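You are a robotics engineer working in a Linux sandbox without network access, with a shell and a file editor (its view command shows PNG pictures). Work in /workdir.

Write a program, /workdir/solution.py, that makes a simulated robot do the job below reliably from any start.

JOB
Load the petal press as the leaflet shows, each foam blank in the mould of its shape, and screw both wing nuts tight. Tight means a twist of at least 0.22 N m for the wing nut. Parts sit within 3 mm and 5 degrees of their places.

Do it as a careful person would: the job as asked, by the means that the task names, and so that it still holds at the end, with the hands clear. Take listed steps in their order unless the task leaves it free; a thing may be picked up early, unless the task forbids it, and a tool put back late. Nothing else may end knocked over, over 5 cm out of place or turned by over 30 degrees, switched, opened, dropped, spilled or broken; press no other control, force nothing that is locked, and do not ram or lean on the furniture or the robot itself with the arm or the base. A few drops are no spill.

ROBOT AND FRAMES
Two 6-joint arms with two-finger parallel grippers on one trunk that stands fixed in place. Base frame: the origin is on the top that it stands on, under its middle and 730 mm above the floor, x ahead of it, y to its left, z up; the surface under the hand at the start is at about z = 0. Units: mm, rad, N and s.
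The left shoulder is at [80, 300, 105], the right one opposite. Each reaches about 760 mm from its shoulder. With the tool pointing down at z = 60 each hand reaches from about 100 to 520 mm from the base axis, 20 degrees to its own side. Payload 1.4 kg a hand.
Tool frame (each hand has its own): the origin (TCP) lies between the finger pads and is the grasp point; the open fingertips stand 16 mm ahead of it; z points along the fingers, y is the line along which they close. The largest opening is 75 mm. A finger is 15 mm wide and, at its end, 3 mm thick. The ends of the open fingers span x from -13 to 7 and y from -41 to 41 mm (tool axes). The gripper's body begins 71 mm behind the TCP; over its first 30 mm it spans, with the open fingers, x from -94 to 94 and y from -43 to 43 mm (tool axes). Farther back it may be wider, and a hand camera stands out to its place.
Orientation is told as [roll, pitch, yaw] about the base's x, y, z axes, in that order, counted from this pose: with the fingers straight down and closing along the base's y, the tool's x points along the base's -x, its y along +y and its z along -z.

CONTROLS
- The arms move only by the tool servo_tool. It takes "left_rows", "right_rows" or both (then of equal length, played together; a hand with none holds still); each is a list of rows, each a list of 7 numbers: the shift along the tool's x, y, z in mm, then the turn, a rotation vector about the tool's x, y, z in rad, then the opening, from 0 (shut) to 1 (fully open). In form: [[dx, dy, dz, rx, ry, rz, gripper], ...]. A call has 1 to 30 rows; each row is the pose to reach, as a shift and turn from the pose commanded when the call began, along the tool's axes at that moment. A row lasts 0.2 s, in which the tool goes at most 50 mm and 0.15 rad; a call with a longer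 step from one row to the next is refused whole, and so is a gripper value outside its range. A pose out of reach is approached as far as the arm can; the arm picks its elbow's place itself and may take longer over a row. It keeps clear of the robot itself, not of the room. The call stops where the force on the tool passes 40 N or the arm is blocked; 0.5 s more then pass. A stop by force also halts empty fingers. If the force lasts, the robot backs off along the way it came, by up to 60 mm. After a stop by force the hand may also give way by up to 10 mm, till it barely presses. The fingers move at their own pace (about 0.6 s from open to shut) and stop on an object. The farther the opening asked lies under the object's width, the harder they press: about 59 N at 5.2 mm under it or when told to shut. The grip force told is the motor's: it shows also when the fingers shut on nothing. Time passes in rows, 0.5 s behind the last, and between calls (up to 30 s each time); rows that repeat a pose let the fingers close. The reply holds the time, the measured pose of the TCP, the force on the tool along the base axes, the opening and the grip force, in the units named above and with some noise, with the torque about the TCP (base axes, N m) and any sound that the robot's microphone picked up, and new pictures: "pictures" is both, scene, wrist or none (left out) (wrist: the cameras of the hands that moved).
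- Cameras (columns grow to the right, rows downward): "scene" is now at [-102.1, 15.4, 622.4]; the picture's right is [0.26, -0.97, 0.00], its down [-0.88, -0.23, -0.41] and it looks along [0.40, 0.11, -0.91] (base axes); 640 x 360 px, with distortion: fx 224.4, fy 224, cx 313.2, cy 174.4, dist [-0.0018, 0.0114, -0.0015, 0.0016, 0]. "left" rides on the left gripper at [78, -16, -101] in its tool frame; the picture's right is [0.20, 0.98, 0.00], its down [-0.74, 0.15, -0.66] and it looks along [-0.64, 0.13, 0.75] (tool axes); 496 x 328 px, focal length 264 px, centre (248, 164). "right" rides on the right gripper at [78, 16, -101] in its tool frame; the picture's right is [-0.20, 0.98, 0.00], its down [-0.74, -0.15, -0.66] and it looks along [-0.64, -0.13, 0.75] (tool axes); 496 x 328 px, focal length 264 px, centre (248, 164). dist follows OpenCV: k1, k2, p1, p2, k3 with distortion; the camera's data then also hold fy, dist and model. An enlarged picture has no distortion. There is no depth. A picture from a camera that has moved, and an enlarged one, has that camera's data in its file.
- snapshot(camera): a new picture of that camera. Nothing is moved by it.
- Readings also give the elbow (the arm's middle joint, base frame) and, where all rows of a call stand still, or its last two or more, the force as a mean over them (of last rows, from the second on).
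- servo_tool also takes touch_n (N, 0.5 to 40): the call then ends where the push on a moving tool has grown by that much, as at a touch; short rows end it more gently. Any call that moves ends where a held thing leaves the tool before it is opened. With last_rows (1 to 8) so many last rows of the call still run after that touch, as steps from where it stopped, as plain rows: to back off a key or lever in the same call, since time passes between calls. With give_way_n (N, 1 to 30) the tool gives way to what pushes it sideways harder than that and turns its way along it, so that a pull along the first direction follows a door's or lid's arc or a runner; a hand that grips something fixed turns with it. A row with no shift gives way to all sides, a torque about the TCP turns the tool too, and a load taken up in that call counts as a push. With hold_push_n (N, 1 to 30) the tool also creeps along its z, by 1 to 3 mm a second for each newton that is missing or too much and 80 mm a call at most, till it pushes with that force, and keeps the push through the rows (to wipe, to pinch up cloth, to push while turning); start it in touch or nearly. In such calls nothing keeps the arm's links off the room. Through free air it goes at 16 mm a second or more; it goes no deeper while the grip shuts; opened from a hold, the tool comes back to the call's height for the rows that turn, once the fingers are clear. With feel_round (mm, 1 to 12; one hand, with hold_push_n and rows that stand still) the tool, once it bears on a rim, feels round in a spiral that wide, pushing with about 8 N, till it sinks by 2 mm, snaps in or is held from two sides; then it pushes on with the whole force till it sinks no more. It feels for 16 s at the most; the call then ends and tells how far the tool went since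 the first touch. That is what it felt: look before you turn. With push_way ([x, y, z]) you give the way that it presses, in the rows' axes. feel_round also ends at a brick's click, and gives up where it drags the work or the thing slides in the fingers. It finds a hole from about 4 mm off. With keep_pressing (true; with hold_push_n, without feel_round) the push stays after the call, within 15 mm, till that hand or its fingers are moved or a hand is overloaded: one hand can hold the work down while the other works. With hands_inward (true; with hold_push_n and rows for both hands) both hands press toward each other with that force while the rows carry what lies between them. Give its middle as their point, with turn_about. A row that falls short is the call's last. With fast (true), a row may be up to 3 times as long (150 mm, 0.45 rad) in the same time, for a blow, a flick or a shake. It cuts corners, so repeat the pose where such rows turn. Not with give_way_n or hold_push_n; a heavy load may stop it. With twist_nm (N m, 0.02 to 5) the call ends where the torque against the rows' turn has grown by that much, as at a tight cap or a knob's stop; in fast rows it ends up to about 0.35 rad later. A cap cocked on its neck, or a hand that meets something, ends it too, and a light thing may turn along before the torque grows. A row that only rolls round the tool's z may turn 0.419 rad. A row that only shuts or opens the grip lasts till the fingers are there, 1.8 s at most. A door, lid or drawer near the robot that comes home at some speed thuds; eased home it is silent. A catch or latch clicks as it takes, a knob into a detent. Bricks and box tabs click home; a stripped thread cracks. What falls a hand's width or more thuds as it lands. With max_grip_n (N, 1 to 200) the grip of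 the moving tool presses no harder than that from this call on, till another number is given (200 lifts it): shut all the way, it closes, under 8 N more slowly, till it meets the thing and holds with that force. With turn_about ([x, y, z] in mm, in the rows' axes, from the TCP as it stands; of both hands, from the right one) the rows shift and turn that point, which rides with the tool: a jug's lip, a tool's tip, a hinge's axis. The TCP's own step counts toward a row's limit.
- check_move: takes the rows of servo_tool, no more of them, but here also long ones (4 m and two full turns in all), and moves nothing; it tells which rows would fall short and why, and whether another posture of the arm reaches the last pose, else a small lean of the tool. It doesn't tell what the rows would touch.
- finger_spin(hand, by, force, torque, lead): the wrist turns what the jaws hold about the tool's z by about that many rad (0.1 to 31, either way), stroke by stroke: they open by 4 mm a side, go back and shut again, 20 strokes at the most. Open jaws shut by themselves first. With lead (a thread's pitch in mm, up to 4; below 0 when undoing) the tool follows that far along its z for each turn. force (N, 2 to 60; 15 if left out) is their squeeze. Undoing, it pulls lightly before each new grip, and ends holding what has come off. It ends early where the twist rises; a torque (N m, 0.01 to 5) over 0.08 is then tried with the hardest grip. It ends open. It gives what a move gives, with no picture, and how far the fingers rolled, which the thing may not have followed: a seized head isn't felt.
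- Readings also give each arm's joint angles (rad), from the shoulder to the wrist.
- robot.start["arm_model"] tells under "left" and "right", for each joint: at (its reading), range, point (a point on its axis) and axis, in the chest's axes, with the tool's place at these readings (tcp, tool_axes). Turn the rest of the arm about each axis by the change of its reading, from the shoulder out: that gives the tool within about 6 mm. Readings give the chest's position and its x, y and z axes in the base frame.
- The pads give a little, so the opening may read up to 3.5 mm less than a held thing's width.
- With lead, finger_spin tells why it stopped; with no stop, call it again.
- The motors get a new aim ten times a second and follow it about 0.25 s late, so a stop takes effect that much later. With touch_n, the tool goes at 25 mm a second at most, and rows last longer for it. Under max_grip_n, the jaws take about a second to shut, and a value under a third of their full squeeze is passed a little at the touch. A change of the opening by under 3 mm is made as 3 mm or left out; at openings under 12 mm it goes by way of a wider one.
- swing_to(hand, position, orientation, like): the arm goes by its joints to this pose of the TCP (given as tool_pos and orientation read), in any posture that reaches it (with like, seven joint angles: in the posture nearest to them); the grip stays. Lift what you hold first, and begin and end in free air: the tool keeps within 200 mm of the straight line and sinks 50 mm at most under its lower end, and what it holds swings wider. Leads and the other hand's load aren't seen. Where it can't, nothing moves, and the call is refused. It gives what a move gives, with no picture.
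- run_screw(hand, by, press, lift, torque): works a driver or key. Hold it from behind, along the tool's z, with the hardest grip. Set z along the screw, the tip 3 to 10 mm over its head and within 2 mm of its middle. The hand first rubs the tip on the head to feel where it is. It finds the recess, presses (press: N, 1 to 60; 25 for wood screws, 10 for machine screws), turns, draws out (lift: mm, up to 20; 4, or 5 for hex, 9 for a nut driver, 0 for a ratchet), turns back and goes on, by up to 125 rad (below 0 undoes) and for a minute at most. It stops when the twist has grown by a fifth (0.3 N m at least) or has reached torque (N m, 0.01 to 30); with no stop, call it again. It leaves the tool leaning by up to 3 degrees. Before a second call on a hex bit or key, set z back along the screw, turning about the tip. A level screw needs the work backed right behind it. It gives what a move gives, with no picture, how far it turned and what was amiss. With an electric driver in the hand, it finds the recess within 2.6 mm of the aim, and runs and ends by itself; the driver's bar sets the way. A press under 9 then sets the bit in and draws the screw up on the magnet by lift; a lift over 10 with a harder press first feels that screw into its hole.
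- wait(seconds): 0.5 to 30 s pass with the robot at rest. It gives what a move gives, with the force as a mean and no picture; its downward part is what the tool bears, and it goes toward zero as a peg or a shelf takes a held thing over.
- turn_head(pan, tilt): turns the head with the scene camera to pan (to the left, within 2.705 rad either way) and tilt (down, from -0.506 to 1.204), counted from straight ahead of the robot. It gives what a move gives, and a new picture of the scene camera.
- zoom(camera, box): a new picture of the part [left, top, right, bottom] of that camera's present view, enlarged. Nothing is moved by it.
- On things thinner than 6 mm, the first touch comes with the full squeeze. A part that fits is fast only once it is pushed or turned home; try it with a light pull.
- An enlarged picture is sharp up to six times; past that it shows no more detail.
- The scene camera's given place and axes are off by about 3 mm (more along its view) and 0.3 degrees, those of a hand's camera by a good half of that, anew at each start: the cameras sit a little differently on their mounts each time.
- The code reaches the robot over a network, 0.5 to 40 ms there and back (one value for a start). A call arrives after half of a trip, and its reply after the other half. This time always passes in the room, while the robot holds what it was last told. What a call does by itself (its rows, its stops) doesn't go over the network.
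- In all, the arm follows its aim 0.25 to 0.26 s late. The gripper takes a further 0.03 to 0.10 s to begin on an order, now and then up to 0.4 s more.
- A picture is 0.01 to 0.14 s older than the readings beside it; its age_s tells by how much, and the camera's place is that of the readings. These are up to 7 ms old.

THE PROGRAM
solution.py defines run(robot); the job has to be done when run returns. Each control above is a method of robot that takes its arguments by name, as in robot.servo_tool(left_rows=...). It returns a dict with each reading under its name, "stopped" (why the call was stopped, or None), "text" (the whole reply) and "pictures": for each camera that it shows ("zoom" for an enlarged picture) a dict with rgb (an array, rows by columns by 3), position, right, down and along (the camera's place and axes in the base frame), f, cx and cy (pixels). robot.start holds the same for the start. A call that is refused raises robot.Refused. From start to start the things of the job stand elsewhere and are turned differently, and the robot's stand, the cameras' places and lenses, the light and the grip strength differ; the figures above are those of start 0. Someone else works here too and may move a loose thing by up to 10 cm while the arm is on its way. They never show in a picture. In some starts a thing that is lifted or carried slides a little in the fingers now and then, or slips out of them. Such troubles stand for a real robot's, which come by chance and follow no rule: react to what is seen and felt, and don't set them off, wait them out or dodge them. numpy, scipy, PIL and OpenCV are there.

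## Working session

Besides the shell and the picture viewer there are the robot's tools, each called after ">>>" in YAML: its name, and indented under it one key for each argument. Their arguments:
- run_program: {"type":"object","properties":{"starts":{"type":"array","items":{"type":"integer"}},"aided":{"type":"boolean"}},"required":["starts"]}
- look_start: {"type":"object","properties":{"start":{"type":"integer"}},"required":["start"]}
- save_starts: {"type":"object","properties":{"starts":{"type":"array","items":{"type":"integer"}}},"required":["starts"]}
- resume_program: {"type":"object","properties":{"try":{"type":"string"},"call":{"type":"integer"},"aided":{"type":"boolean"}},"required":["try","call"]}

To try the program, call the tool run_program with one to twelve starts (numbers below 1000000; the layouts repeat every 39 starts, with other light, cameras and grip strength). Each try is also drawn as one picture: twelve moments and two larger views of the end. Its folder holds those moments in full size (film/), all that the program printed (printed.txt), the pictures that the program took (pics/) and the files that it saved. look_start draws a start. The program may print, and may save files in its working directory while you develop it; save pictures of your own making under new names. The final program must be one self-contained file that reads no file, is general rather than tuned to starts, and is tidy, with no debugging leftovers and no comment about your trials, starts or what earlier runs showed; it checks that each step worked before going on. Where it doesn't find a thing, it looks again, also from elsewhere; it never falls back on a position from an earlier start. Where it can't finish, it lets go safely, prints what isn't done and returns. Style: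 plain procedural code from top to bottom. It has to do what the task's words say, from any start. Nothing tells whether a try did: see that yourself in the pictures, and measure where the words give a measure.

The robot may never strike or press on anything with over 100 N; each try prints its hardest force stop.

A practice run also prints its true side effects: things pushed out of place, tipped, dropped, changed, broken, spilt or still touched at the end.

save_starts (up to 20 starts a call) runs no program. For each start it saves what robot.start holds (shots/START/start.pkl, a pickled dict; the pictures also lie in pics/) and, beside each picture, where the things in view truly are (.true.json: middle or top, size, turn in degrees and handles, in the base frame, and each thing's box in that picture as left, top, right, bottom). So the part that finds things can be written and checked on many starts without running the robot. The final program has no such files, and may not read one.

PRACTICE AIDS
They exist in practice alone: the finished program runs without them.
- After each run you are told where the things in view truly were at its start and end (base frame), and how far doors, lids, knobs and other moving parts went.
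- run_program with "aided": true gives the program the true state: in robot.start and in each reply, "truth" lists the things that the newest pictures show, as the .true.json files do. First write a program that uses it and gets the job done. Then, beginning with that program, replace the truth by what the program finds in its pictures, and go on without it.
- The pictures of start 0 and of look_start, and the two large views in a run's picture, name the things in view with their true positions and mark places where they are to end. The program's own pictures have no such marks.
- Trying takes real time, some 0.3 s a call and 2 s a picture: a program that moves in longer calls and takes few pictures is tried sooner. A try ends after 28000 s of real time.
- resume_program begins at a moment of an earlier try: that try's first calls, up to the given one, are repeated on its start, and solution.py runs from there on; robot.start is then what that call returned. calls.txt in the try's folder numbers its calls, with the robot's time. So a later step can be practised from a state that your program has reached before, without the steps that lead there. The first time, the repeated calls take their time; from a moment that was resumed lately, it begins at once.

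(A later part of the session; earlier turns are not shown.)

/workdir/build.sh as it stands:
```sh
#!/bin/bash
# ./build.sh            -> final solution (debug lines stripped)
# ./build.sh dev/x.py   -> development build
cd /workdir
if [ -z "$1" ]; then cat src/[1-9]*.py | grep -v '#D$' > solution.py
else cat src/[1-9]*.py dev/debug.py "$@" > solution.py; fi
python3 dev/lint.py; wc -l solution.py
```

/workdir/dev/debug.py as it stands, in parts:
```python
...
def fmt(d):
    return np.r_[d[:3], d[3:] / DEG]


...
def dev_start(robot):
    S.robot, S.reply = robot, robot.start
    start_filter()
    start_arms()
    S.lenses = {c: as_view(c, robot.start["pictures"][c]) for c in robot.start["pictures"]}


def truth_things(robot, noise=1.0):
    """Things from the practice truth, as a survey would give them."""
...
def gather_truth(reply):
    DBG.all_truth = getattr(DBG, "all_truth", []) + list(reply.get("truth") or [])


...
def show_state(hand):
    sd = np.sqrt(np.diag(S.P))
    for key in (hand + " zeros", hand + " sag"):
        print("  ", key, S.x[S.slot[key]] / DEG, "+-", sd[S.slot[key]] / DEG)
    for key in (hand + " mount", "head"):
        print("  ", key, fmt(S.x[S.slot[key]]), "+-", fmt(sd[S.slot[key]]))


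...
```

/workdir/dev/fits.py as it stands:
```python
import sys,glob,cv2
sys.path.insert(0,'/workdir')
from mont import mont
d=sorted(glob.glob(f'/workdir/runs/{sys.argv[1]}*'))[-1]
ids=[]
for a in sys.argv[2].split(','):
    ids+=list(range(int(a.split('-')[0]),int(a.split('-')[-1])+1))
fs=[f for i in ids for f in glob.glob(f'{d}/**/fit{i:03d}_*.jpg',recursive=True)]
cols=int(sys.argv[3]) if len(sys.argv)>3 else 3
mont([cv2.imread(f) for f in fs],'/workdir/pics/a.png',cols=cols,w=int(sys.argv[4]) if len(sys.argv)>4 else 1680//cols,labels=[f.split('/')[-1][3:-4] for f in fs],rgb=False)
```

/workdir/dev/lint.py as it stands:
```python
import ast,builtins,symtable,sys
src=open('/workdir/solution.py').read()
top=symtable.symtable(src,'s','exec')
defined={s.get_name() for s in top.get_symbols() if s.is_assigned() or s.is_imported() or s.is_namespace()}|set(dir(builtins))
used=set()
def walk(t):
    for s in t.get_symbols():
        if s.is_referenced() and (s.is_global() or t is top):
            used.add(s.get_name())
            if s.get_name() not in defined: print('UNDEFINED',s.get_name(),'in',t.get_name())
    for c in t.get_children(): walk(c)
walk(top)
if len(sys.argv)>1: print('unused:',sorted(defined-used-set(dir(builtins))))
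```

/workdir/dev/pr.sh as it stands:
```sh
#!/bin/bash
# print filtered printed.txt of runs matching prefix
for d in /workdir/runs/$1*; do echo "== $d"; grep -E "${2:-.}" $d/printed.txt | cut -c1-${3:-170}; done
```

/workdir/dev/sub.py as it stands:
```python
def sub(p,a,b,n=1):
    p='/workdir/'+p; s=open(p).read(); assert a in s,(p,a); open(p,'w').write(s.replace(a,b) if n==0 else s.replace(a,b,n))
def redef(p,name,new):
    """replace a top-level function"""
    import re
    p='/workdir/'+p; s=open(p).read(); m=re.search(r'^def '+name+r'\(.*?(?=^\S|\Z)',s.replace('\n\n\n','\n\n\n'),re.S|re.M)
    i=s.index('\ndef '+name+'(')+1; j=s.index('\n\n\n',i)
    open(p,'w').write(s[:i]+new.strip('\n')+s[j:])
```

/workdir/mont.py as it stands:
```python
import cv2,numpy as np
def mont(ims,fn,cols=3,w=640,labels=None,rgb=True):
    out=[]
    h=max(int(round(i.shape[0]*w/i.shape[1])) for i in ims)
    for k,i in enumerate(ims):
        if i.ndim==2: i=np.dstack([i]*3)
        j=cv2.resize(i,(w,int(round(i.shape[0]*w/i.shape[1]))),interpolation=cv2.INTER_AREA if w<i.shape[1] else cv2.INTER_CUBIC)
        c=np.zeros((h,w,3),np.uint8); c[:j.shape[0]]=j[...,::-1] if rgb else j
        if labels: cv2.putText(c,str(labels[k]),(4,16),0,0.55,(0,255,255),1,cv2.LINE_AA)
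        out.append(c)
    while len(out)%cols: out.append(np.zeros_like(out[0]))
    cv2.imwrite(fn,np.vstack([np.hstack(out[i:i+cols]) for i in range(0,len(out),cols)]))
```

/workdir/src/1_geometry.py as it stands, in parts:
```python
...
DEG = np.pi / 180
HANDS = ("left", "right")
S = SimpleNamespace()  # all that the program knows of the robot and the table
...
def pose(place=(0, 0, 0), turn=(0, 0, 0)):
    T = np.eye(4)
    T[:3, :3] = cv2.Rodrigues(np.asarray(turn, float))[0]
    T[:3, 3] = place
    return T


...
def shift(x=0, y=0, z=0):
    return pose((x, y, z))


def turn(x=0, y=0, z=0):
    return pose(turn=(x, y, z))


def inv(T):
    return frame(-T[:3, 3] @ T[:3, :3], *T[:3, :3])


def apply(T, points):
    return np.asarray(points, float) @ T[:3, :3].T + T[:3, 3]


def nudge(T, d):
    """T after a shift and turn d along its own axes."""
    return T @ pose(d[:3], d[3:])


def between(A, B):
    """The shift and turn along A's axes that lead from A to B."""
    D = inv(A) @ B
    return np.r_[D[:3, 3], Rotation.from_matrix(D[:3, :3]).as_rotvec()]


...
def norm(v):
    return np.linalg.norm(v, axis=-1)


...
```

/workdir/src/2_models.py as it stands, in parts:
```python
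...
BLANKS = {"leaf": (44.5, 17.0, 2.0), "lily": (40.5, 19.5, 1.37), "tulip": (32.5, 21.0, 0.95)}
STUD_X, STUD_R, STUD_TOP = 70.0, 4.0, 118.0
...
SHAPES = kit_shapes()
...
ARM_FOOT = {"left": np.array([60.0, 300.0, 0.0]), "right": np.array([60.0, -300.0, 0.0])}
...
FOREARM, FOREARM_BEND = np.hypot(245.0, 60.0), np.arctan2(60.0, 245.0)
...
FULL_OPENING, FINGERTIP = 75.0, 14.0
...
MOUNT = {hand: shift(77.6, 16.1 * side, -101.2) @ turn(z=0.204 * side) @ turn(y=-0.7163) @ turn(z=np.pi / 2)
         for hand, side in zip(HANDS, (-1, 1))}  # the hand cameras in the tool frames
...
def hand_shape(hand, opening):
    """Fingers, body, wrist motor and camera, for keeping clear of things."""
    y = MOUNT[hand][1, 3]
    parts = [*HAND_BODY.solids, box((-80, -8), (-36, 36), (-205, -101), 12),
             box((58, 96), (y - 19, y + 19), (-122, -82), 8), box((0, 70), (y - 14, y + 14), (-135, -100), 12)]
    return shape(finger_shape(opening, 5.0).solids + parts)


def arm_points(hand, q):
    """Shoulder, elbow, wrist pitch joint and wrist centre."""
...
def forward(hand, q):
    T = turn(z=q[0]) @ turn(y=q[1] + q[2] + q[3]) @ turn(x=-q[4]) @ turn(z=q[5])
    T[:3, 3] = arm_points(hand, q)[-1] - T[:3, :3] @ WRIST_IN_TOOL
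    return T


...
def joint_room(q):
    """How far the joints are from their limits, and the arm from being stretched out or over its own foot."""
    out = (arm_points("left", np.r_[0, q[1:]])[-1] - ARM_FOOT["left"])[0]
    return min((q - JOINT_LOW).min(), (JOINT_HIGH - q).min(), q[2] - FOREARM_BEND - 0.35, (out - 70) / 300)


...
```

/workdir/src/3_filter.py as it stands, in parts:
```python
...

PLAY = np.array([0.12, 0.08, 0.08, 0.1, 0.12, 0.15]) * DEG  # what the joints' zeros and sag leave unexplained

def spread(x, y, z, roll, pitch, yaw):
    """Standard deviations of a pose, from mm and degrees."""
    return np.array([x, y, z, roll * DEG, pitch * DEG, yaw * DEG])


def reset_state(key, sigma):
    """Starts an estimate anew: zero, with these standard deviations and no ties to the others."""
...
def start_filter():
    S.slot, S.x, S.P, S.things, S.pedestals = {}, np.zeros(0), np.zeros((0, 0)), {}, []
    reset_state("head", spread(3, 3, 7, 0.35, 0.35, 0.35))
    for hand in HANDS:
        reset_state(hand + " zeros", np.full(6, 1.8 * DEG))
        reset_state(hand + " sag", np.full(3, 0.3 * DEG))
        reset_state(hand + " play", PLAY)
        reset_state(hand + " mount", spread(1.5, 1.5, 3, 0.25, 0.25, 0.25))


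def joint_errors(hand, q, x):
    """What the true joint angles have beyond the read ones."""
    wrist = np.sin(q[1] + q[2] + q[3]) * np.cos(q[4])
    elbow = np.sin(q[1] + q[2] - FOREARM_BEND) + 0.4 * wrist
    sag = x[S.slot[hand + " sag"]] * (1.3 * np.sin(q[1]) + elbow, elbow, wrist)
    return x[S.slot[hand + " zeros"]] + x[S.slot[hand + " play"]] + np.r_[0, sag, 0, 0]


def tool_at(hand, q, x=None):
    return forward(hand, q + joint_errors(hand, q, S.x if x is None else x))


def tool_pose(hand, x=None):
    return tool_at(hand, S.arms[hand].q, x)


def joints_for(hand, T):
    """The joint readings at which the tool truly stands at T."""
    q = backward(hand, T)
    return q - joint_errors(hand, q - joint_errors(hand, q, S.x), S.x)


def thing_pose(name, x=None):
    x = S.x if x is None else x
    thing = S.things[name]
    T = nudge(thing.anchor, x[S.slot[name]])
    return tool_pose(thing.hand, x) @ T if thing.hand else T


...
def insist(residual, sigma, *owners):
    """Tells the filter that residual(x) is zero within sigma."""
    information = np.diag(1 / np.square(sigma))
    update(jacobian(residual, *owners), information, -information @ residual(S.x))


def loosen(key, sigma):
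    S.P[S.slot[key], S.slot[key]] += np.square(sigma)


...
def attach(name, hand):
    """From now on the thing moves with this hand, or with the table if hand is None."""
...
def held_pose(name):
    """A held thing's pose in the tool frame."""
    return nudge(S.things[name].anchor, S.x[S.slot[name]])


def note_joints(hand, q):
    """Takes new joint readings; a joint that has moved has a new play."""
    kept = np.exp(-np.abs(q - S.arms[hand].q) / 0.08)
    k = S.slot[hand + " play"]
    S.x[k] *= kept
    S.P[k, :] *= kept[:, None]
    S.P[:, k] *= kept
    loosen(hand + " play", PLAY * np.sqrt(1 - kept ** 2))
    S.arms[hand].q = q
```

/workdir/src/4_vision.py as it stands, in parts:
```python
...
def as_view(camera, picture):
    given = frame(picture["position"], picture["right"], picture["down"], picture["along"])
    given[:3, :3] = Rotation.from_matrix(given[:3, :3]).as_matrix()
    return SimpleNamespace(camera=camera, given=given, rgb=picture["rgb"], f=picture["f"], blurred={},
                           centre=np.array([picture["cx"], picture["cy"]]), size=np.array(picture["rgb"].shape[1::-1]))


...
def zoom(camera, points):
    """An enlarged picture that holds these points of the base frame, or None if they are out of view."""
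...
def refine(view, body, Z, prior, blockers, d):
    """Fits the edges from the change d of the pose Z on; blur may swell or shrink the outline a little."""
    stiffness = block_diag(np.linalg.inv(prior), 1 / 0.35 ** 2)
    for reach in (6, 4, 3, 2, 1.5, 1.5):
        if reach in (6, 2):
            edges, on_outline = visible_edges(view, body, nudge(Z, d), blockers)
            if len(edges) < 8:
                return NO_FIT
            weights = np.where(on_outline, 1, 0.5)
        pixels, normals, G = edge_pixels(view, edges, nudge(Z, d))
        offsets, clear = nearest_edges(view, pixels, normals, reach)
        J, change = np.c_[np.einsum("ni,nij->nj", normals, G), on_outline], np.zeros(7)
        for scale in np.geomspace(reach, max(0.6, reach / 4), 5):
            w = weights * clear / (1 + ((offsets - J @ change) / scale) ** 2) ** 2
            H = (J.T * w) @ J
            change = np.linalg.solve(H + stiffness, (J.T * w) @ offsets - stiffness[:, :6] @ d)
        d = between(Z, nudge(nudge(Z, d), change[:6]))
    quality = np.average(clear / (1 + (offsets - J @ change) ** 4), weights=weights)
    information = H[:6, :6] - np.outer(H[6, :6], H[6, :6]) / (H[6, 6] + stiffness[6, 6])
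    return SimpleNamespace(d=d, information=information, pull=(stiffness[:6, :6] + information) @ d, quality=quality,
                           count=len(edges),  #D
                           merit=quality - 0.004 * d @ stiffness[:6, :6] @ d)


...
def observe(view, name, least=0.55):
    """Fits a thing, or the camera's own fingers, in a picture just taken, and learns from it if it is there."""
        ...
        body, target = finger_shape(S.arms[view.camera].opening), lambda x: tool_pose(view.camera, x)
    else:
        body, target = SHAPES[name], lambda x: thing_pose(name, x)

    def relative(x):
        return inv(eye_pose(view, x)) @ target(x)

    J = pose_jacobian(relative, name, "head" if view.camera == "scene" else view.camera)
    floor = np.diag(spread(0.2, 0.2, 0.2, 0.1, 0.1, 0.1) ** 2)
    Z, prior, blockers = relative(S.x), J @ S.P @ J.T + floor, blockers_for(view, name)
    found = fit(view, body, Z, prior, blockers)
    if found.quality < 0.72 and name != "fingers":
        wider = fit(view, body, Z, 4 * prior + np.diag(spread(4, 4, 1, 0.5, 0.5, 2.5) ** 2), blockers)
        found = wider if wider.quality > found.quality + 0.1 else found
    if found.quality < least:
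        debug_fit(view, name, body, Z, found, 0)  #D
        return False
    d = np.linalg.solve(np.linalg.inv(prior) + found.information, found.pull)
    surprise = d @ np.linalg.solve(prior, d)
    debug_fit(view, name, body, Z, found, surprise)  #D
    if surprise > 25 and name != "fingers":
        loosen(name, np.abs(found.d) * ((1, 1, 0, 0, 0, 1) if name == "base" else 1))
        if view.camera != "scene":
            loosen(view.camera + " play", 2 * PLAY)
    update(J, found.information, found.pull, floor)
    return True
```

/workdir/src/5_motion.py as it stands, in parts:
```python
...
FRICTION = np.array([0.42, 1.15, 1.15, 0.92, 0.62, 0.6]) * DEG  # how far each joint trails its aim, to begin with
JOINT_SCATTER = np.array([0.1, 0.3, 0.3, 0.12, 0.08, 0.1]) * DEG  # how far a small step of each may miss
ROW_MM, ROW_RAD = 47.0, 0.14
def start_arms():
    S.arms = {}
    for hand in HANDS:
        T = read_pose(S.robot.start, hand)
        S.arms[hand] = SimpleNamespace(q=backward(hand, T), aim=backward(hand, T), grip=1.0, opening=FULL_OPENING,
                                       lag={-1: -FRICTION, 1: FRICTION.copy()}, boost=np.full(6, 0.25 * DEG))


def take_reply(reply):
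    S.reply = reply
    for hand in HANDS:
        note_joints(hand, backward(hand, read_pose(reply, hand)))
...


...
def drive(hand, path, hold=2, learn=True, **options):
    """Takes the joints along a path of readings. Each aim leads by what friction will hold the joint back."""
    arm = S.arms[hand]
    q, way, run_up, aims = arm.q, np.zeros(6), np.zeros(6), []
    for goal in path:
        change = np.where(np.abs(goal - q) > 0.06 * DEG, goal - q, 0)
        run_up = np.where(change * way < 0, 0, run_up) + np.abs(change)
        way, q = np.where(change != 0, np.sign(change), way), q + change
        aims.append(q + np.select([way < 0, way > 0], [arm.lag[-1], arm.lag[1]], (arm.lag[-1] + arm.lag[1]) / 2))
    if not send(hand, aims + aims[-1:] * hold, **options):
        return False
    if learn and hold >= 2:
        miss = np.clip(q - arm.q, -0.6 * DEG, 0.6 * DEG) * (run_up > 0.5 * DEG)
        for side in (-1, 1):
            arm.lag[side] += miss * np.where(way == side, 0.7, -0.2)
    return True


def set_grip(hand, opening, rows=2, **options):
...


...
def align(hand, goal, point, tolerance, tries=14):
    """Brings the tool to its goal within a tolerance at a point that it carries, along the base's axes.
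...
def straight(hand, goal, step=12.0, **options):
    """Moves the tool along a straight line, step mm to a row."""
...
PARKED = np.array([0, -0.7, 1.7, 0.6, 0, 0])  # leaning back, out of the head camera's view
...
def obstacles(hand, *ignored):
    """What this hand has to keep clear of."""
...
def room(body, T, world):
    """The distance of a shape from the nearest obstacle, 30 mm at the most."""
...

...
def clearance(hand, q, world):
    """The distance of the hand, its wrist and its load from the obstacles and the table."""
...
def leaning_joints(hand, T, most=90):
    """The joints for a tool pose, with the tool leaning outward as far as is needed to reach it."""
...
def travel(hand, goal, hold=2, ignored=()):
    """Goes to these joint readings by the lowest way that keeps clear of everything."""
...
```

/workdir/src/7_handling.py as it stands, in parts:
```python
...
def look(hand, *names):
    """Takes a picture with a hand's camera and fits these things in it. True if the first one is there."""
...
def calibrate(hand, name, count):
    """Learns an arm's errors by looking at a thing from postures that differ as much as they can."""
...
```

```bash
cd /workdir; cat >> dev/debug.py <<'E'


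import builtins
LOG = open("log.txt", "w") if __name__ != "offline" else None


def print(*a):
    if LOG is None:
        return builtins.print(*a)
    builtins.print(*a, file=LOG, flush=True)
    if a and isinstance(a[0], str) and a[0].startswith("!"):
        builtins.print(*a)
E
sed -i 's/printed.txt/log.txt/' dev/pr.sh
cat > dev/load.py <<'E'
import glob
__name__='offline'
exec(''.join(open(f).read() for f in sorted(glob.glob('/workdir/src/[1-9]*.py')))+open('/workdir/dev/debug.py').read())
import sys; sys.path.insert(0,'/workdir'); sys.path.insert(0,'/workdir/dev')
from mont import mont
E
cat > /tmp/cal.py <<'E'
exec(open('/workdir/dev/load.py').read())
from scipy.optimize import least_squares
def torques(q):
    T=forward('left',q); P=arm_points('left',q)
    ax=[np.array([0,0,1.])]+[np.array([-np.sin(q[0]),np.cos(q[0]),0])]*3+[-(turn(z=q[0])@turn(y=q[1:4].sum()))[:3,0],T[:3,2]]
    pts=[ARM_FOOT['left'],P[0],P[1],P[2],P[3],P[3]]
    ms=[(1.4,(P[0]+P[1])/2,1),(1.0,(P[1]+P[2])/2,2),(0.45,P[3],3),(0.35,P[3],4),(0.6,apply(T,(-44,0,-100)),5),(0.1,apply(T,(50,-10,-100)),5)]
    return np.array([sum(np.cross(p-pts[j],[0,0,-9.8*m])@ax[j] for m,p,k in ms if k>=j)/1000 for j in range(6)])
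for s in (6,10,12,15):
    log,tb,mount=pickle.load(open(f'/workdir/runs/016_start{s}/out.pkl','rb'))
    for l in log: l['tau']=torques(l['q']); l['L']=np.linalg.cholesky(np.linalg.inv(np.linalg.inv(l['H'])+np.diag(spread(.2,.2,.2,.1,.1,.1)**2))).T
    print('start',s,len(log))
    for use in ('','w','ws','wsg','wsgc'):
        def res(p,show=False):
            z,m,b,w,sg,g,c=p[:6],p[6:12],p[12:15],p[15:21],p[21:27],p[27:33],p[33:45]
            B=pose((tb['centre'][0]+b[0],tb['centre'][1]+b[1],0),(0,0,(tb['yaw']+b[2])*DEG)); R=[];D=[]
            for l in log:
                q=l['q']; e=z+w*l['way']*('w' in use)+sg*l['tau']*('s' in use)+g*np.tanh(l['tau']/[1,1,1,.15,.1,.05])*('g' in use)+(c[:6]*np.sin(q)+c[6:]*np.cos(q))*('c' in use)
                Z=inv(nudge(forward('left',q+e*DEG)@MOUNT['left'],m*spread(1,1,1,1,1,1)))@B
                d=between(l['Z'],Z); R.append(l['L']@d); D.append(fmt(d))
            if show: return np.array(R),np.array(D)
            return np.r_[np.concatenate(R),z/2,(m-fmt(mount))/[.5,.5,.5,.2,.2,.2],b/[.4,.4,.4],w/.5,sg/.5,g/.5,c/.5]
        r=least_squares(res,np.zeros(45),loss='soft_l1',f_scale=2); R,D=res(r.x,True); p=r.x
        print(' ',use or '-','chi',(R**2).sum(1).mean().round(1),'rms',D.std(0),'z',p[:6])
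        if use in('ws','wsg'): print('       way',p[15:21],'sag',p[21:27],'grav',p[27:33])
E
python3 /tmp/cal.py
```

```text
start 6 26
  - chi 89.9 rms [1.83 1.23 0.93 0.44 0.28 0.25] z [ 1.4   0.32  0.48  2.39 -1.75 -1.01]
  w chi 47.6 rms [1.53 0.57 0.97 0.45 0.3  0.15] z [ 1.48  0.35  0.29  2.49 -1.73 -0.98]
  ws chi 30.9 rms [1.03 0.65 1.01 0.56 0.26 0.16] z [ 1.5   0.31 -0.12  2.92 -1.77 -0.85]
       way [-0.19 -0.09 -0.06 -0.05 -0.11 -0.07] sag [ 0.   -0.02 -0.04  0.53  1.16 -1.45] grav [0. 0. 0. 0. 0. 0.]
  wsg chi 22.0 rms [0.65 0.5  0.76 0.53 0.31 0.14] z [ 1.58  0.33 -1.1   2.91 -1.71 -0.86]
       way [-0.21 -0.11 -0.04 -0.04 -0.1  -0.08] sag [ 0.   -0.02  0.12  0.22  0.77 -0.  ] grav [ 0.    0.19 -0.07  0.29  0.09 -0.42]
  wsgc chi 15.8 rms [0.4  0.46 0.79 0.46 0.3  0.14] z [ 1.57  0.37 -1.53  2.63 -2.12 -0.78]
start 10 26
  - chi 30.6 rms [0.99 0.68 0.93 0.37 0.36 0.22] z [ 0.58 -0.59  0.84 -2.44 -0.86 -1.27]
  w chi 16.0 rms [0.58 0.55 0.95 0.35 0.38 0.09] z [ 0.77 -0.42  0.66 -2.39 -0.92 -1.15]
  ws chi 15.4 rms [0.56 0.57 0.96 0.35 0.39 0.09] z [ 0.68 -0.79  0.07 -2.37 -0.94 -1.11]
       way [-0.18 -0.03 -0.01 -0.04 -0.04 -0.03] sag [-0.    0.06  0.14  0.25  0.56 -0.74] grav [0. 0. 0. 0. 0. 0.]
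  wsg chi 13.5 rms [0.52 0.51 0.95 0.34 0.38 0.11] z [ 0.7  -0.85 -0.02 -2.35 -0.94 -1.  ]
       way [-0.17 -0.03 -0.01 -0.04 -0.06 -0.04] sag [-0.    0.03  0.15  0.21 -0.22 -0.01] grav [-0.    0.18 -0.    0.    0.17 -0.25]
  wsgc chi 12.4 rms [0.55 0.49 0.98 0.34 0.37 0.12] z [ 0.49 -1.37 -0.46 -1.97 -1.02 -1.11]
start 12 26
  - chi 25.7 rms [0.77 0.65 0.71 0.27 0.24 0.21] z [ 0.59 -0.16  0.15 -4.08 -1.75  2.41]
  w chi 14.1 rms [0.7  0.45 0.7  0.28 0.24 0.12] z [ 0.59 -0.1   0.29 -4.3  -1.72  2.27]
  ws chi 12.0 rms [0.61 0.44 0.77 0.32 0.22 0.12] z [ 0.54 -1.08  2.24 -4.31 -1.74  2.27]
       way [-0.11  0.02 -0.02 -0.04 -0.06 -0.02] sag [ 0.    0.07 -0.28  0.58  1.05 -0.03] grav [0. 0. 0. 0. 0. 0.]
  wsg chi 10.3 rms [0.53 0.46 0.75 0.31 0.23 0.12] z [ 0.55 -1.    0.45 -4.25 -1.73  2.26]
       way [-0.11  0.   -0.01 -0.03 -0.06 -0.03] sag [-0.    0.07  0.03  0.23  0.27  0.07] grav [-0.    0.09  0.03  0.11  0.13 -0.03]
  wsgc chi 8.7 rms [0.5  0.41 0.72 0.3  0.23 0.11] z [ 1.33 -1.38  0.2  -3.59 -2.09  2.29]
start 15 26
  - chi 61.7 rms [1.22 1.04 1.5  0.46 0.43 0.36] z [ 0.03 -0.16  0.15 -5.3   0.1  -0.21]
  w chi 41.5 rms [1.07 0.84 1.32 0.43 0.43 0.31] z [ 0.05 -0.1   0.19 -5.45  0.08 -0.25]
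  ws chi 35.3 rms [1.11 0.63 1.37 0.35 0.43 0.29] z [-0.04 -0.68 -2.12 -5.   -0.02 -0.14]
       way [-0.14 -0.03  0.03 -0.07 -0.06 -0.  ] sag [-0.    0.1   0.44 -0.13  1.37 -1.31] grav [0. 0. 0. 0. 0. 0.]
  wsg chi 31.4 rms [1.02 0.6  1.4  0.31 0.42 0.32] z [-0.02 -0.9  -1.11 -5.11 -0.04 -0.1 ]
       way [-0.14 -0.06  0.02 -0.06 -0.05 -0.01] sag [0.   0.04 0.26 0.29 0.15 0.01] grav [ 0.    0.34 -0.07 -0.12  0.38 -0.34]
  wsgc chi 27.8 rms [0.95 0.61 1.35 0.3  0.46 0.24] z [-0.35 -0.59 -0.06 -4.67  0.71 -0.4 ]
```

```bash
cd /workdir; python3 - <<'E'
import sys; sys.path.insert(0,'dev')
from sub import *
sub('src/3_filter.py','PLAY = np.array([0.12, 0.08, 0.08, 0.1, 0.12, 0.15]) * DEG  # what the joints\' zeros and sag leave unexplained',
'''# A joint's true angle differs from its reading by its zero, by its backlash and sag, and by a rest, its play.
BACKLASH = np.array([0.15, 0.04, 0.02, 0.045, 0.07, 0.03]) * DEG
SAG = np.array([0.0, 0.1, 0.15, 0.25, 0.25, 0.25]) * DEG
PLAY = np.array([0.09, 0.09, 0.09, 0.13, 0.11, 0.15]) * DEG''')
sub('src/3_filter.py','''        reset_state(hand + " sag", np.full(3, 0.3 * DEG))
''','''        reset_state(hand + " sag", np.array([0.01, 0.25, 0.3, 0.2, 0.15, 0.2]) * DEG)
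        reset_state(hand + " backlash", BACKLASH / 2)
''')
redef('src/3_filter.py','joint_errors','''
def joint_errors(hand, q, x):
    """What the true joint angles have beyond the read ones."""
    zeros, sag, backlash, play = (x[S.slot[hand + key]] for key in (" zeros", " sag", " backlash", " play"))
    pitch = q[1] + q[2] + q[3]
    wrist = np.sin(pitch) * np.cos(q[4])
    elbow = np.sin(q[1] + q[2] - FOREARM_BEND) + 0.4 * wrist
    roll = np.sin(pitch) * np.sin(q[5]) - np.cos(pitch) * np.sin(q[4]) * np.cos(q[5])
    load = np.r_[0, 1.3 * np.sin(q[1]) + elbow, elbow, np.tanh([wrist / 0.3, np.cos(pitch) * np.sin(q[4]) / 0.25, roll / 0.5])]
    return zeros + (SAG + sag) * load - (BACKLASH + backlash) * S.arms[hand].slack + play
''')
sub('src/3_filter.py','''    S.arms[hand].q = q
''','''    arm.slack = np.clip(arm.slack + (q - arm.q) / (0.15 * DEG), -1, 1)
    arm.q = q
''')
sub('src/3_filter.py','''    kept = np.exp(-np.abs(q - S.arms[hand].q) / 0.08)''','''    arm = S.arms[hand]
    kept = np.exp(-np.abs(q - arm.q) / 0.08)''')
sub('src/5_motion.py','boost=np.full(6, 0.25 * DEG))','boost=np.full(6, 0.25 * DEG),\n                                       slack=np.zeros(6))')
sub('src/5_motion.py','JOINT_SCATTER = np.array([0.1,','JOINT_SCATTER = np.array([0.18,')
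sub('src/4_vision.py','floor = np.diag(spread(0.2, 0.2, 0.2, 0.1, 0.1, 0.1) ** 2)','floor = np.diag(spread(0.25, 0.25, 0.3, 0.15, 0.15, 0.1) ** 2)')
sub('src/4_vision.py','w = weights * clear /','w = 0.5 * weights * clear /')
sub('src/4_vision.py','''    if surprise > 25 and name != "fingers":
        loosen(name, np.abs(found.d) * ((1, 1, 0, 0, 0, 1) if name == "base" else 1))
        if view.camera != "scene":
            loosen(view.camera + " play", 2 * PLAY)
''','''    if surprise > 20 and view.camera != "scene":
        loosen(view.camera + " play", 2 * PLAY)
    if surprise > 50 and name != "fingers":
        loosen(name, np.abs(found.d) * ((1, 1, 0, 0, 0, 1) if name == "base" else 1))
''')
E
python3 - <<'E'
exec(open('/workdir/dev/load.py').read())
rng=np.random.default_rng(0)
for i in range(3):
    q=np.array([0,.4,1.4,1,0,0])+rng.uniform(-.6,.6,6); p=q[1:4].sum()
    print(forward('left',q)[2,1], np.sin(p)*np.sin(q[5])-np.cos(p)*np.sin(q[4])*np.cos(q[5]))
E
```

```text
0.41057826669573766 0.41057826669573766
0.5408407163164018 0.540840716316402
0.26473347374100964 0.26473347374100964
```

```bash
cd /workdir; cat >> src/7_handling.py <<'E'
# ---------------------------------------------------------------- choosing grasps

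HALF_TURN = turn(z=np.pi)


def kind_of(name):
    return "blank" if name in BLANKS else name.split()[0] if name[-1].isdigit() else "plate"


def grip_width(name):
    """What the fingers span when they hold a thing: its width, or a nut's wing tips."""
    return 2 * SHAPES[name].points[:, 0 if kind_of(name) == "nut" else 1].max()


def tool_on(along, depth, lean):
    """The tool with its fingertips at (along, 0, depth), its camera toward +x and leaning down by so many degrees."""
    return shift(along, 0, depth + 6 * abs(np.sin(lean * DEG))) @ turn(y=lean * DEG) @ turn(x=np.pi) @ shift(z=-FINGERTIP)


def grasps(name):
    """The tool's poses on a thing, each with its cost, and the turns about z that leave the thing the same."""
    leans = (0, 10, -10, 20, -20, 30, -30, 40)
    if kind_of(name) == "plate":
        found = [(tool_on(x, 3, lean), abs(x - 40) / 25 + abs(lean) / 15) for x in range(-70, 71, 10) for lean in leans]
    elif kind_of(name) == "blank":
        found = [(tool_on(0, -2.5, lean), abs(lean) / 15) for lean in leans]
    else:
        found = [(tool_on(0, -2.5, lean), abs(lean) / 15) for lean in leans]
    return found


def same_poses(name, T):
    """The poses in which a thing looks as it does at T."""
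    count = 18 if kind_of(name) == "washer" else 2
    return [T @ turn(z=2 * np.pi * k / count) for k in range(count)]


def strain(hand, T, rises, opening, world):
    """How poorly the tool fits at T and at these heights above it: 0 with room to spare, infinite if not at all."""
    spare = min(joint_room(joints_for(hand, shift(z=rise) @ T)) for rise in rises) / DEG
    if spare < 2:
        return np.inf
    body = hand_shape(hand, opening)
    clear = min(min(room(body, shift(z=rise) @ T, world) for rise in rises), apply(T, body.points)[:, 2].min() + 4)
    return np.inf if clear < 3 else 10 * np.exp(-(spare - 2) / 2.5) + 10 * np.exp(-(clear - 3) / 3)


def easiest(hand, name, T, grasp, rises, world):
    """The least strain of a grasp on a thing at T, and which of its same poses gives it."""
    opening = round(min(grip_width(name) + 14, FULL_OPENING))
    strains = [strain(hand, same @ grasp, rises, opening, world) for same in same_poses(name, T)]
    return min(strains), int(np.argmin(strains))


def ranked_grasps(hand, name, T, rises, choices):
    """The grasps among these that work on a thing at T, cheapest first, with the added strain."""
    world = obstacles(hand, name, "leaflet")
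    rated = [(grasp, cost + easiest(hand, name, T, grasp, rises, world)[0]) for grasp, cost in choices]
    return sorted([item for item in rated if np.isfinite(item[1])], key=lambda item: item[1])


# ---------------------------------------------------------------- taking and putting

GRIP_FORCE = {"plate": 200, "blank": 4, "washer": 15, "nut": 30}
ROUGHLY = spread(1.5, 1.5, 1.2, 2, 2, 2)


def turn_anchor(name, D):
    """Renames a thing's axes by a turn D that leaves its shape the same."""
    F = np.eye(len(S.x))
    F[np.ix_(S.slot[name], S.slot[name])] = block_diag(D[:3, :3].T, D[:3, :3].T)
    S.things[name].anchor = S.things[name].anchor @ D
    S.x, S.P = F @ S.x, F @ S.P @ F.T


def hover(hand, T, height):
    """Goes above a tool pose, drawn back a little so that the camera has the spot well in view."""
    for back, rise in product((25, 0), (height, height / 2)):
        q = leaning_joints(hand, shift(z=rise) @ T @ shift(x=back), 25)
        if q is not None and clearance(hand, q, obstacles(hand, "leaflet")) > 12:
            return travel(hand, q)
    return travel(hand, leaning_joints(hand, shift(z=30) @ T))


def take(hand, name, grasp):
    """Measures a thing where it lies, grips it and lifts it. False if it isn't there or doesn't come along."""
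    arm, width = S.arms[hand], grip_width(name)
    which = easiest(hand, name, thing_pose(name), grasp, (0, 30), obstacles(hand, name, "leaflet"))[1]
    turn_anchor(name, same_poses(name, pose())[which])
    arm.grip = min(width + 16, FULL_OPENING) / FULL_OPENING
    hover(hand, thing_pose(name) @ grasp, 70)
    if not look(hand, name):
        return False
    straight(hand, shift(z=26) @ thing_pose(name) @ grasp, 25)
    if not look(hand, name):
        return False
    straight(hand, thing_pose(name) @ grasp, 9)
    align(hand, thing_pose(name) @ grasp, (0, 0, FINGERTIP), ROUGHLY, 6)
    set_grip(hand, 0, 3, max_grip_n=GRIP_FORCE[kind_of(name)])
    print(f"   gripped {name}: {arm.opening:.1f} of {width:.1f}, {S.reply[hand + '_gripper_force']} N")  #D
    attach(name, hand)
    loosen(name, spread(1, 3, 1, 2, 2, 3))
    insist(lambda x: nudge(S.things[name].anchor, x[S.slot[name]])[1, [3, 0, 2]], (0.4, 1 * DEG, 1.5 * DEG), name)
    straight(hand, shift(z=30) @ tool_pose(hand), 10)
    return abs(arm.opening - width) < 6 and look(hand, name)


def release(hand, name, sigma, margin=12):
    """Opens the fingers; the thing may shift by sigma as it comes to rest."""
    set_grip(hand, grip_width(name) + margin, 3, max_grip_n=200)
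    attach(name, None)
    loosen(name, sigma)


E
cat > src/8_job.py <<'E'
# ---------------------------------------------------------------- loading the press

CLOSELY = spread(0.55, 0.55, 2.5, 1.5, 1.5, 0.35)


def sink(hand, depth):
    """Lowers the tool by the shoulder alone, so that the other joints keep their places."""
    q = S.arms[hand].q
    rate = (forward(hand, q + (0, 1e-4, 0, 0, 0, 0)) - forward(hand, q))[2, 3] / 1e-4
    return drive(hand, [q - np.array([0, depth / rate, 0, 0, 0, 0]) * k / 3 for k in (1, 2, 3)], learn=False)


def sinking_drift(hand, point, depth):
    """How far a point of the tool moves sideways while the shoulder lowers it."""
    here, there = (apply(forward(hand, S.arms[hand].q + (0, d, 0, 0, 0, 0)), point) for d in (0, 1e-4))
    return (there - here) * (1, 1, 0) * depth / (here - there)[2]


def slide_on(hand, name, place, level):
    """Threads a held plate or washer on the studs. place is its pose on the base, level the height of its seat."""
    def goal(height):
        return shift(z=height) @ thing_pose("base") @ place @ inv(held_pose(name))

    travel(hand, leaning_joints(hand, goal(STUD_TOP + 16)))
    look(hand, "base", name)
    straight(hand, goal(STUD_TOP + 6))
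    for _ in range(3):
        point = held_pose(name)[:3, 3]
        align(hand, pose(-sinking_drift(hand, point, 6)) @ goal(STUD_TOP + 6), point, CLOSELY)
        look(hand, "base", name)
        show_rel(name, "base")  #D
        off = between(thing_pose("base") @ place, pose(sinking_drift(hand, point, 6)) @ thing_pose(name))
        if norm(off[:2]) + STUD_X * abs(off[5]) < 1.0:
            break
    sink(hand, 16)
    loosen(name, spread(1, 0.2, 1, 0.5, 3, 0.3))
    loosen("base", spread(0.5, 0.5, 0, 0, 0, 0.3))
    look(hand, name, "base")
    show_rel(name, "base")  #D
    if thing_pose(name)[2, 3] > STUD_TOP - 5:
        return False
    straight(hand, goal(level + 6), 10, learn=False)
    straight(hand, goal(level - 1), 4, learn=False)
    show_rel(name, "base")  #D
    release(hand, name, spread(0.5, 0.5, 1, 1, 1, 0.5))
    loosen("base", spread(2, 2, 0, 0, 0, 1))
    straight(hand, shift(z=STUD_TOP - level + 10) @ tool_pose(hand), 20)
    look(hand, "base", name)
    show_rel(name, "base")  #D
    return True


E
cat >> dev/debug.py <<'E'


def show_rel(a, b):
    D = inv(thing_pose(b)) @ thing_pose(a)
    if D[0, 0] < 0: D = D @ turn(z=np.pi)
    print(f"   REL {a} on {b}", fmt(between(pose(), D)))


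def dev_setup(robot, hands=("left",)):
    dev_start(robot)
    gather_truth(robot.start)
    for hand in HANDS:
        travel(hand, PARKED)
    r = take_reply(robot.turn_head(pan=0.15, tilt=1.05))
    gather_truth(r)
    S.lenses["scene"] = as_view("scene", r["pictures"]["scene"])
    truth_things(robot)
    for n in S.things:
        observe(zoom("scene", apply(thing_pose(n), SHAPES[n].points)), n)
E
cat > dev/e5.py <<'E'


def run(robot):
    dev_setup(robot)
    calibrate("left", "base", 5)
    show_state("left")
    hand, name, level = "left", "blue mould", 12
    seat = shift(z=level) @ thing_pose("base")
    rises = (0, 40, STUD_TOP + 10 - level)
    t = time.process_time()
    choices = ranked_grasps(hand, name, thing_pose(name), (0, 30), ranked_grasps(hand, name, seat, rises, grasps(name)))
    print("choices", len(choices), [(fmt(between(turn(x=np.pi), g)), round(c, 1)) for g, c in choices[:3]], time.process_time() - t)
    grasp = choices[0][0]
    print(take(hand, name, grasp))
    print("held", fmt(between(inv(grasp), held_pose(name))))
    which = easiest(hand, name, seat, inv(held_pose(name)), rises, obstacles(hand, name, "leaflet"))[1]
    print(slide_on(hand, name, same_poses(name, pose())[which], level))
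    hand, name = "left", "leaf"
    seat = thing_pose("blue mould") @ shift(z=12)
    choices = ranked_grasps(hand, name, thing_pose(name), (0, 30), ranked_grasps(hand, name, seat, (0, 40, 100), grasps(name)))
    print("choices", len(choices), [(fmt(between(turn(x=np.pi), g)), round(c, 1)) for g, c in choices[:3]])
    print(take(hand, name, choices[0][0]))
    print("held", fmt(between(inv(choices[0][0]), held_pose(name))))
E
./build.sh dev/e5.py
```

```text
1166 solution.py
```

>>> run_program:
  starts: [6]
  aided: true

```text
start 6: the program crashed; ended at 86 s after 57 calls; force stops 0; side effects: none; picture: runs/017_start6/film.png
truly, at the start (base frame, mm): press base middle [317.0, 214.0, 59.0], turned 173.0 degrees; petal mould middle [359.0, 550.0, 12.0], turned -99.0 degrees; leaf blank middle [375.0, 385.0, 16.0], turned -90.0 degrees; mould cover middle [506.0, -212.0, 12.0], turned -96.0 degrees; petal mould middle [544.0, 520.0, 11.0], turned -3.0 degrees; lily blank middle [480.0, 385.0, 16.0], turned -90.0 degrees; mould cover middle [364.0, -141.0, 12.0], turned 105.0 degrees; petal mould middle [205.0, 590.0, 11.0], turned -146.0 degrees; tulip blank middle [270.0, 385.0, 16.0], turned -90.0 degrees; mould cover middle [198.0, -51.0, 11.0], turned -159.0 degrees; clamp bar middle [437.0, 99.0, 7.0], turned -1.0 degrees; washer middle [315.0, 35.0, 15.0], turned 90.0 degrees; washer middle [315.0, -27.0, 15.0], turned 90.0 degrees; wing nut middle [59.0, -96.0, 9.0], turned -56.0 degrees; wing nut middle [240.0, 72.0, 8.0], turned 111.0 degrees; parts board middle [375.0, 485.0, 7.0], turned -90.0 degrees
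truly, at the end (base frame, mm): press base middle [317.0, 214.0, 59.0], turned 173.0 degrees; petal mould middle [317.0, 214.0, 20.0], turned 173.0 degrees; leaf blank middle [375.0, 385.0, 16.0], turned -90.0 degrees; mould cover middle [506.0, -212.0, 12.0], turned -96.0 degrees; petal mould middle [544.0, 520.0, 11.0], turned -3.0 degrees; lily blank middle [480.0, 385.0, 16.0], turned -90.0 degrees; mould cover middle [364.0, -141.0, 12.0], turned 105.0 degrees; petal mould middle [205.0, 590.0, 11.0], turned -146.0 degrees; tulip blank middle [270.0, 385.0, 16.0], turned -90.0 degrees; mould cover middle [198.0, -51.0, 11.0], turned -159.0 degrees; clamp bar middle [437.0, 99.0, 7.0], turned -1.0 degrees; washer middle [315.0, 35.0, 15.0], turned 90.0 degrees; washer middle [315.0, -27.0, 15.0], turned 90.0 degrees; wing nut middle [59.0, -96.0, 9.0], turned -56.0 degrees; wing nut middle [240.0, 72.0, 8.0], turned 111.0 degrees; parts board middle [375.0, 485.0, 7.0], turned -90.0 degrees
Traceback (most recent call last):
  File "solution.py", line 1165, in run
    print(take(hand, name, choices[0][0]))
                           ~~~~~~~^^^
IndexError: list index out of range
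```

```bash
cd /workdir; dev/pr.sh 017 | grep -v scene
```

```text
== /workdir/runs/017_start6
   travel left h=0 margin=5 ends 30 30
   travel right h=0 margin=5 ends 30 30
   travel left h=0 margin=5 ends 30 30
   fit#16 left fingers: q=0.84 n=146 chi=1.6 d=[-1.82 -0.86 -0.11 -0.1  -0.06  0.1 ]
   fit#17 left base: q=0.78 n=427 chi=4.8 d=[-9.1   2.82  8.64 -1.28  2.58 -1.28]
   travel left h=160 margin=5 ends 30 30
   fit#18 left fingers: q=0.82 n=146 chi=0.1 d=[-0.09 -0.01 -0.06 -0.02  0.03 -0.01]
   fit#19 left base: q=0.85 n=395 chi=16.0 d=[ 3.32  4.97 -3.44  1.2  -0.38  0.1 ]
   travel left h=160 margin=5 ends 30 30
   fit#20 left base: q=0.75 n=342 chi=19.5 d=[ 2.78 -2.77 -2.91 -0.45  0.34 -0.37]
   travel left h=160 margin=5 ends 30 30
   fit#21 left base: q=0.83 n=403 chi=56.0 d=[ 0.04 -7.57  1.6  -0.06  1.01  0.85]
   travel left h=0 margin=3 ends 30 30
   fit#22 left base: q=0.71 n=451 chi=54.1 d=[ 2.85 13.69 -0.09  0.57 -0.46 -0.66]
   left zeros [ 2.31  2.19 -1.14  2.   -1.75  0.2 ] +- [0.2  0.3  0.39 0.21 0.13 0.3 ]
   left sag [ 0.   -0.23  0.07  0.01 -0.42  0.01] +- [0.01 0.22 0.29 0.16 0.1  0.18]
   left mount [ 1.41 -1.69 -0.51 -0.14 -0.11 -0.18] +- [0.46 0.37 0.46 0.12 0.15 0.13]
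   head [ 0.31  2.28 -7.27 -0.42  0.13  0.11] +- [1.57 1.86 0.99 0.14 0.11 0.1 ]
choices 5 [(array([ 40.,   0., -17.,   0.,   0.,   0.]), np.float64(8.9)), (array([ 50.,   0., -17.,   0.,   0.,   0.]), np.float64(9.3)), (array([ 32.43,   0.  , -17.83,
   travel left h=210 margin=5 ends 30 30
   fit#23 left blue mould: q=0.89 n=300 chi=109.8 d=[ -8.93 -13.55  -6.68  -0.1    0.12  -0.31]
   fit#24 left blue mould: q=0.87 n=239 chi=9.3 d=[-0.87 -3.7  -0.57  0.05  0.02  0.17]
   align 1 [ 0.15 -0.32 -0.31  0.02  0.34 -0.03]
   gripped blue mould: 55.9 of 56.0, 55.3 N
   fit#25 left blue mould: q=0.81 n=215 chi=0.2 d=[ 0.49 -0.15 -0.19 -0.01  0.02  0.12]
True
held [ 0.44 -0.09  0.1   0.15  0.02  0.12]
   travel left h=160 margin=3 ends 15 16
   fit#26 left base: q=0.70 n=67 chi=6.9 d=[-2.44 -3.87 -0.67 -0.1   0.12 -0.41]
   fit#27 left blue mould: q=0.87 n=225 chi=0.2 d=[ 0.06 -0.04 -0.1   0.12  0.07 -0.  ]
   align 4 [ 0.24 -0.13  1.25  0.75 -0.27 -0.08]
   fit#28 left base: q=0.70 n=96 chi=1.3 d=[ 0.03 -0.83 -0.15 -0.03  0.   -0.06]
   fit#29 left blue mould: q=0.89 n=225 chi=0.1 d=[ 0.03 -0.06 -0.03 -0.    0.02  0.02]
   REL blue mould on base [  0.28   0.59 125.38  -0.74   0.2   -0.02]
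   fit#30 left blue mould: q=0.88 n=214 chi=0.1 d=[ 0.03 -0.07 -0.02  0.04  0.07  0.04]
   fit#31 left base: q=0.73 n=81 chi=0.4 d=[ 0.25  0.12 -0.35 -0.01  0.   -0.02]
   REL blue mould on base [ -0.18   0.43 110.19  -1.54  -3.33  -0.03]
   REL blue mould on base [ 0.25 -0.77 16.04 -0.04 -0.03  0.06]
   fit#32 left base: q=0.82 n=300 chi=2.0 d=[ 1.29  0.23 -0.5   0.21 -0.15 -0.54]
   fit#33 left blue mould: q=0.89 n=172 chi=3.9 d=[-1.16  1.12  1.04 -0.12  1.15 -0.38]
   REL blue mould on base [-1.47  0.03 12.03 -0.43  0.72  0.2 ]
True
choices 0 []
```

```bash
cd /workdir; python3 dev/fits.py 017 19-24,26,28,31,32,33,25 3
```

```text
(no output)
```

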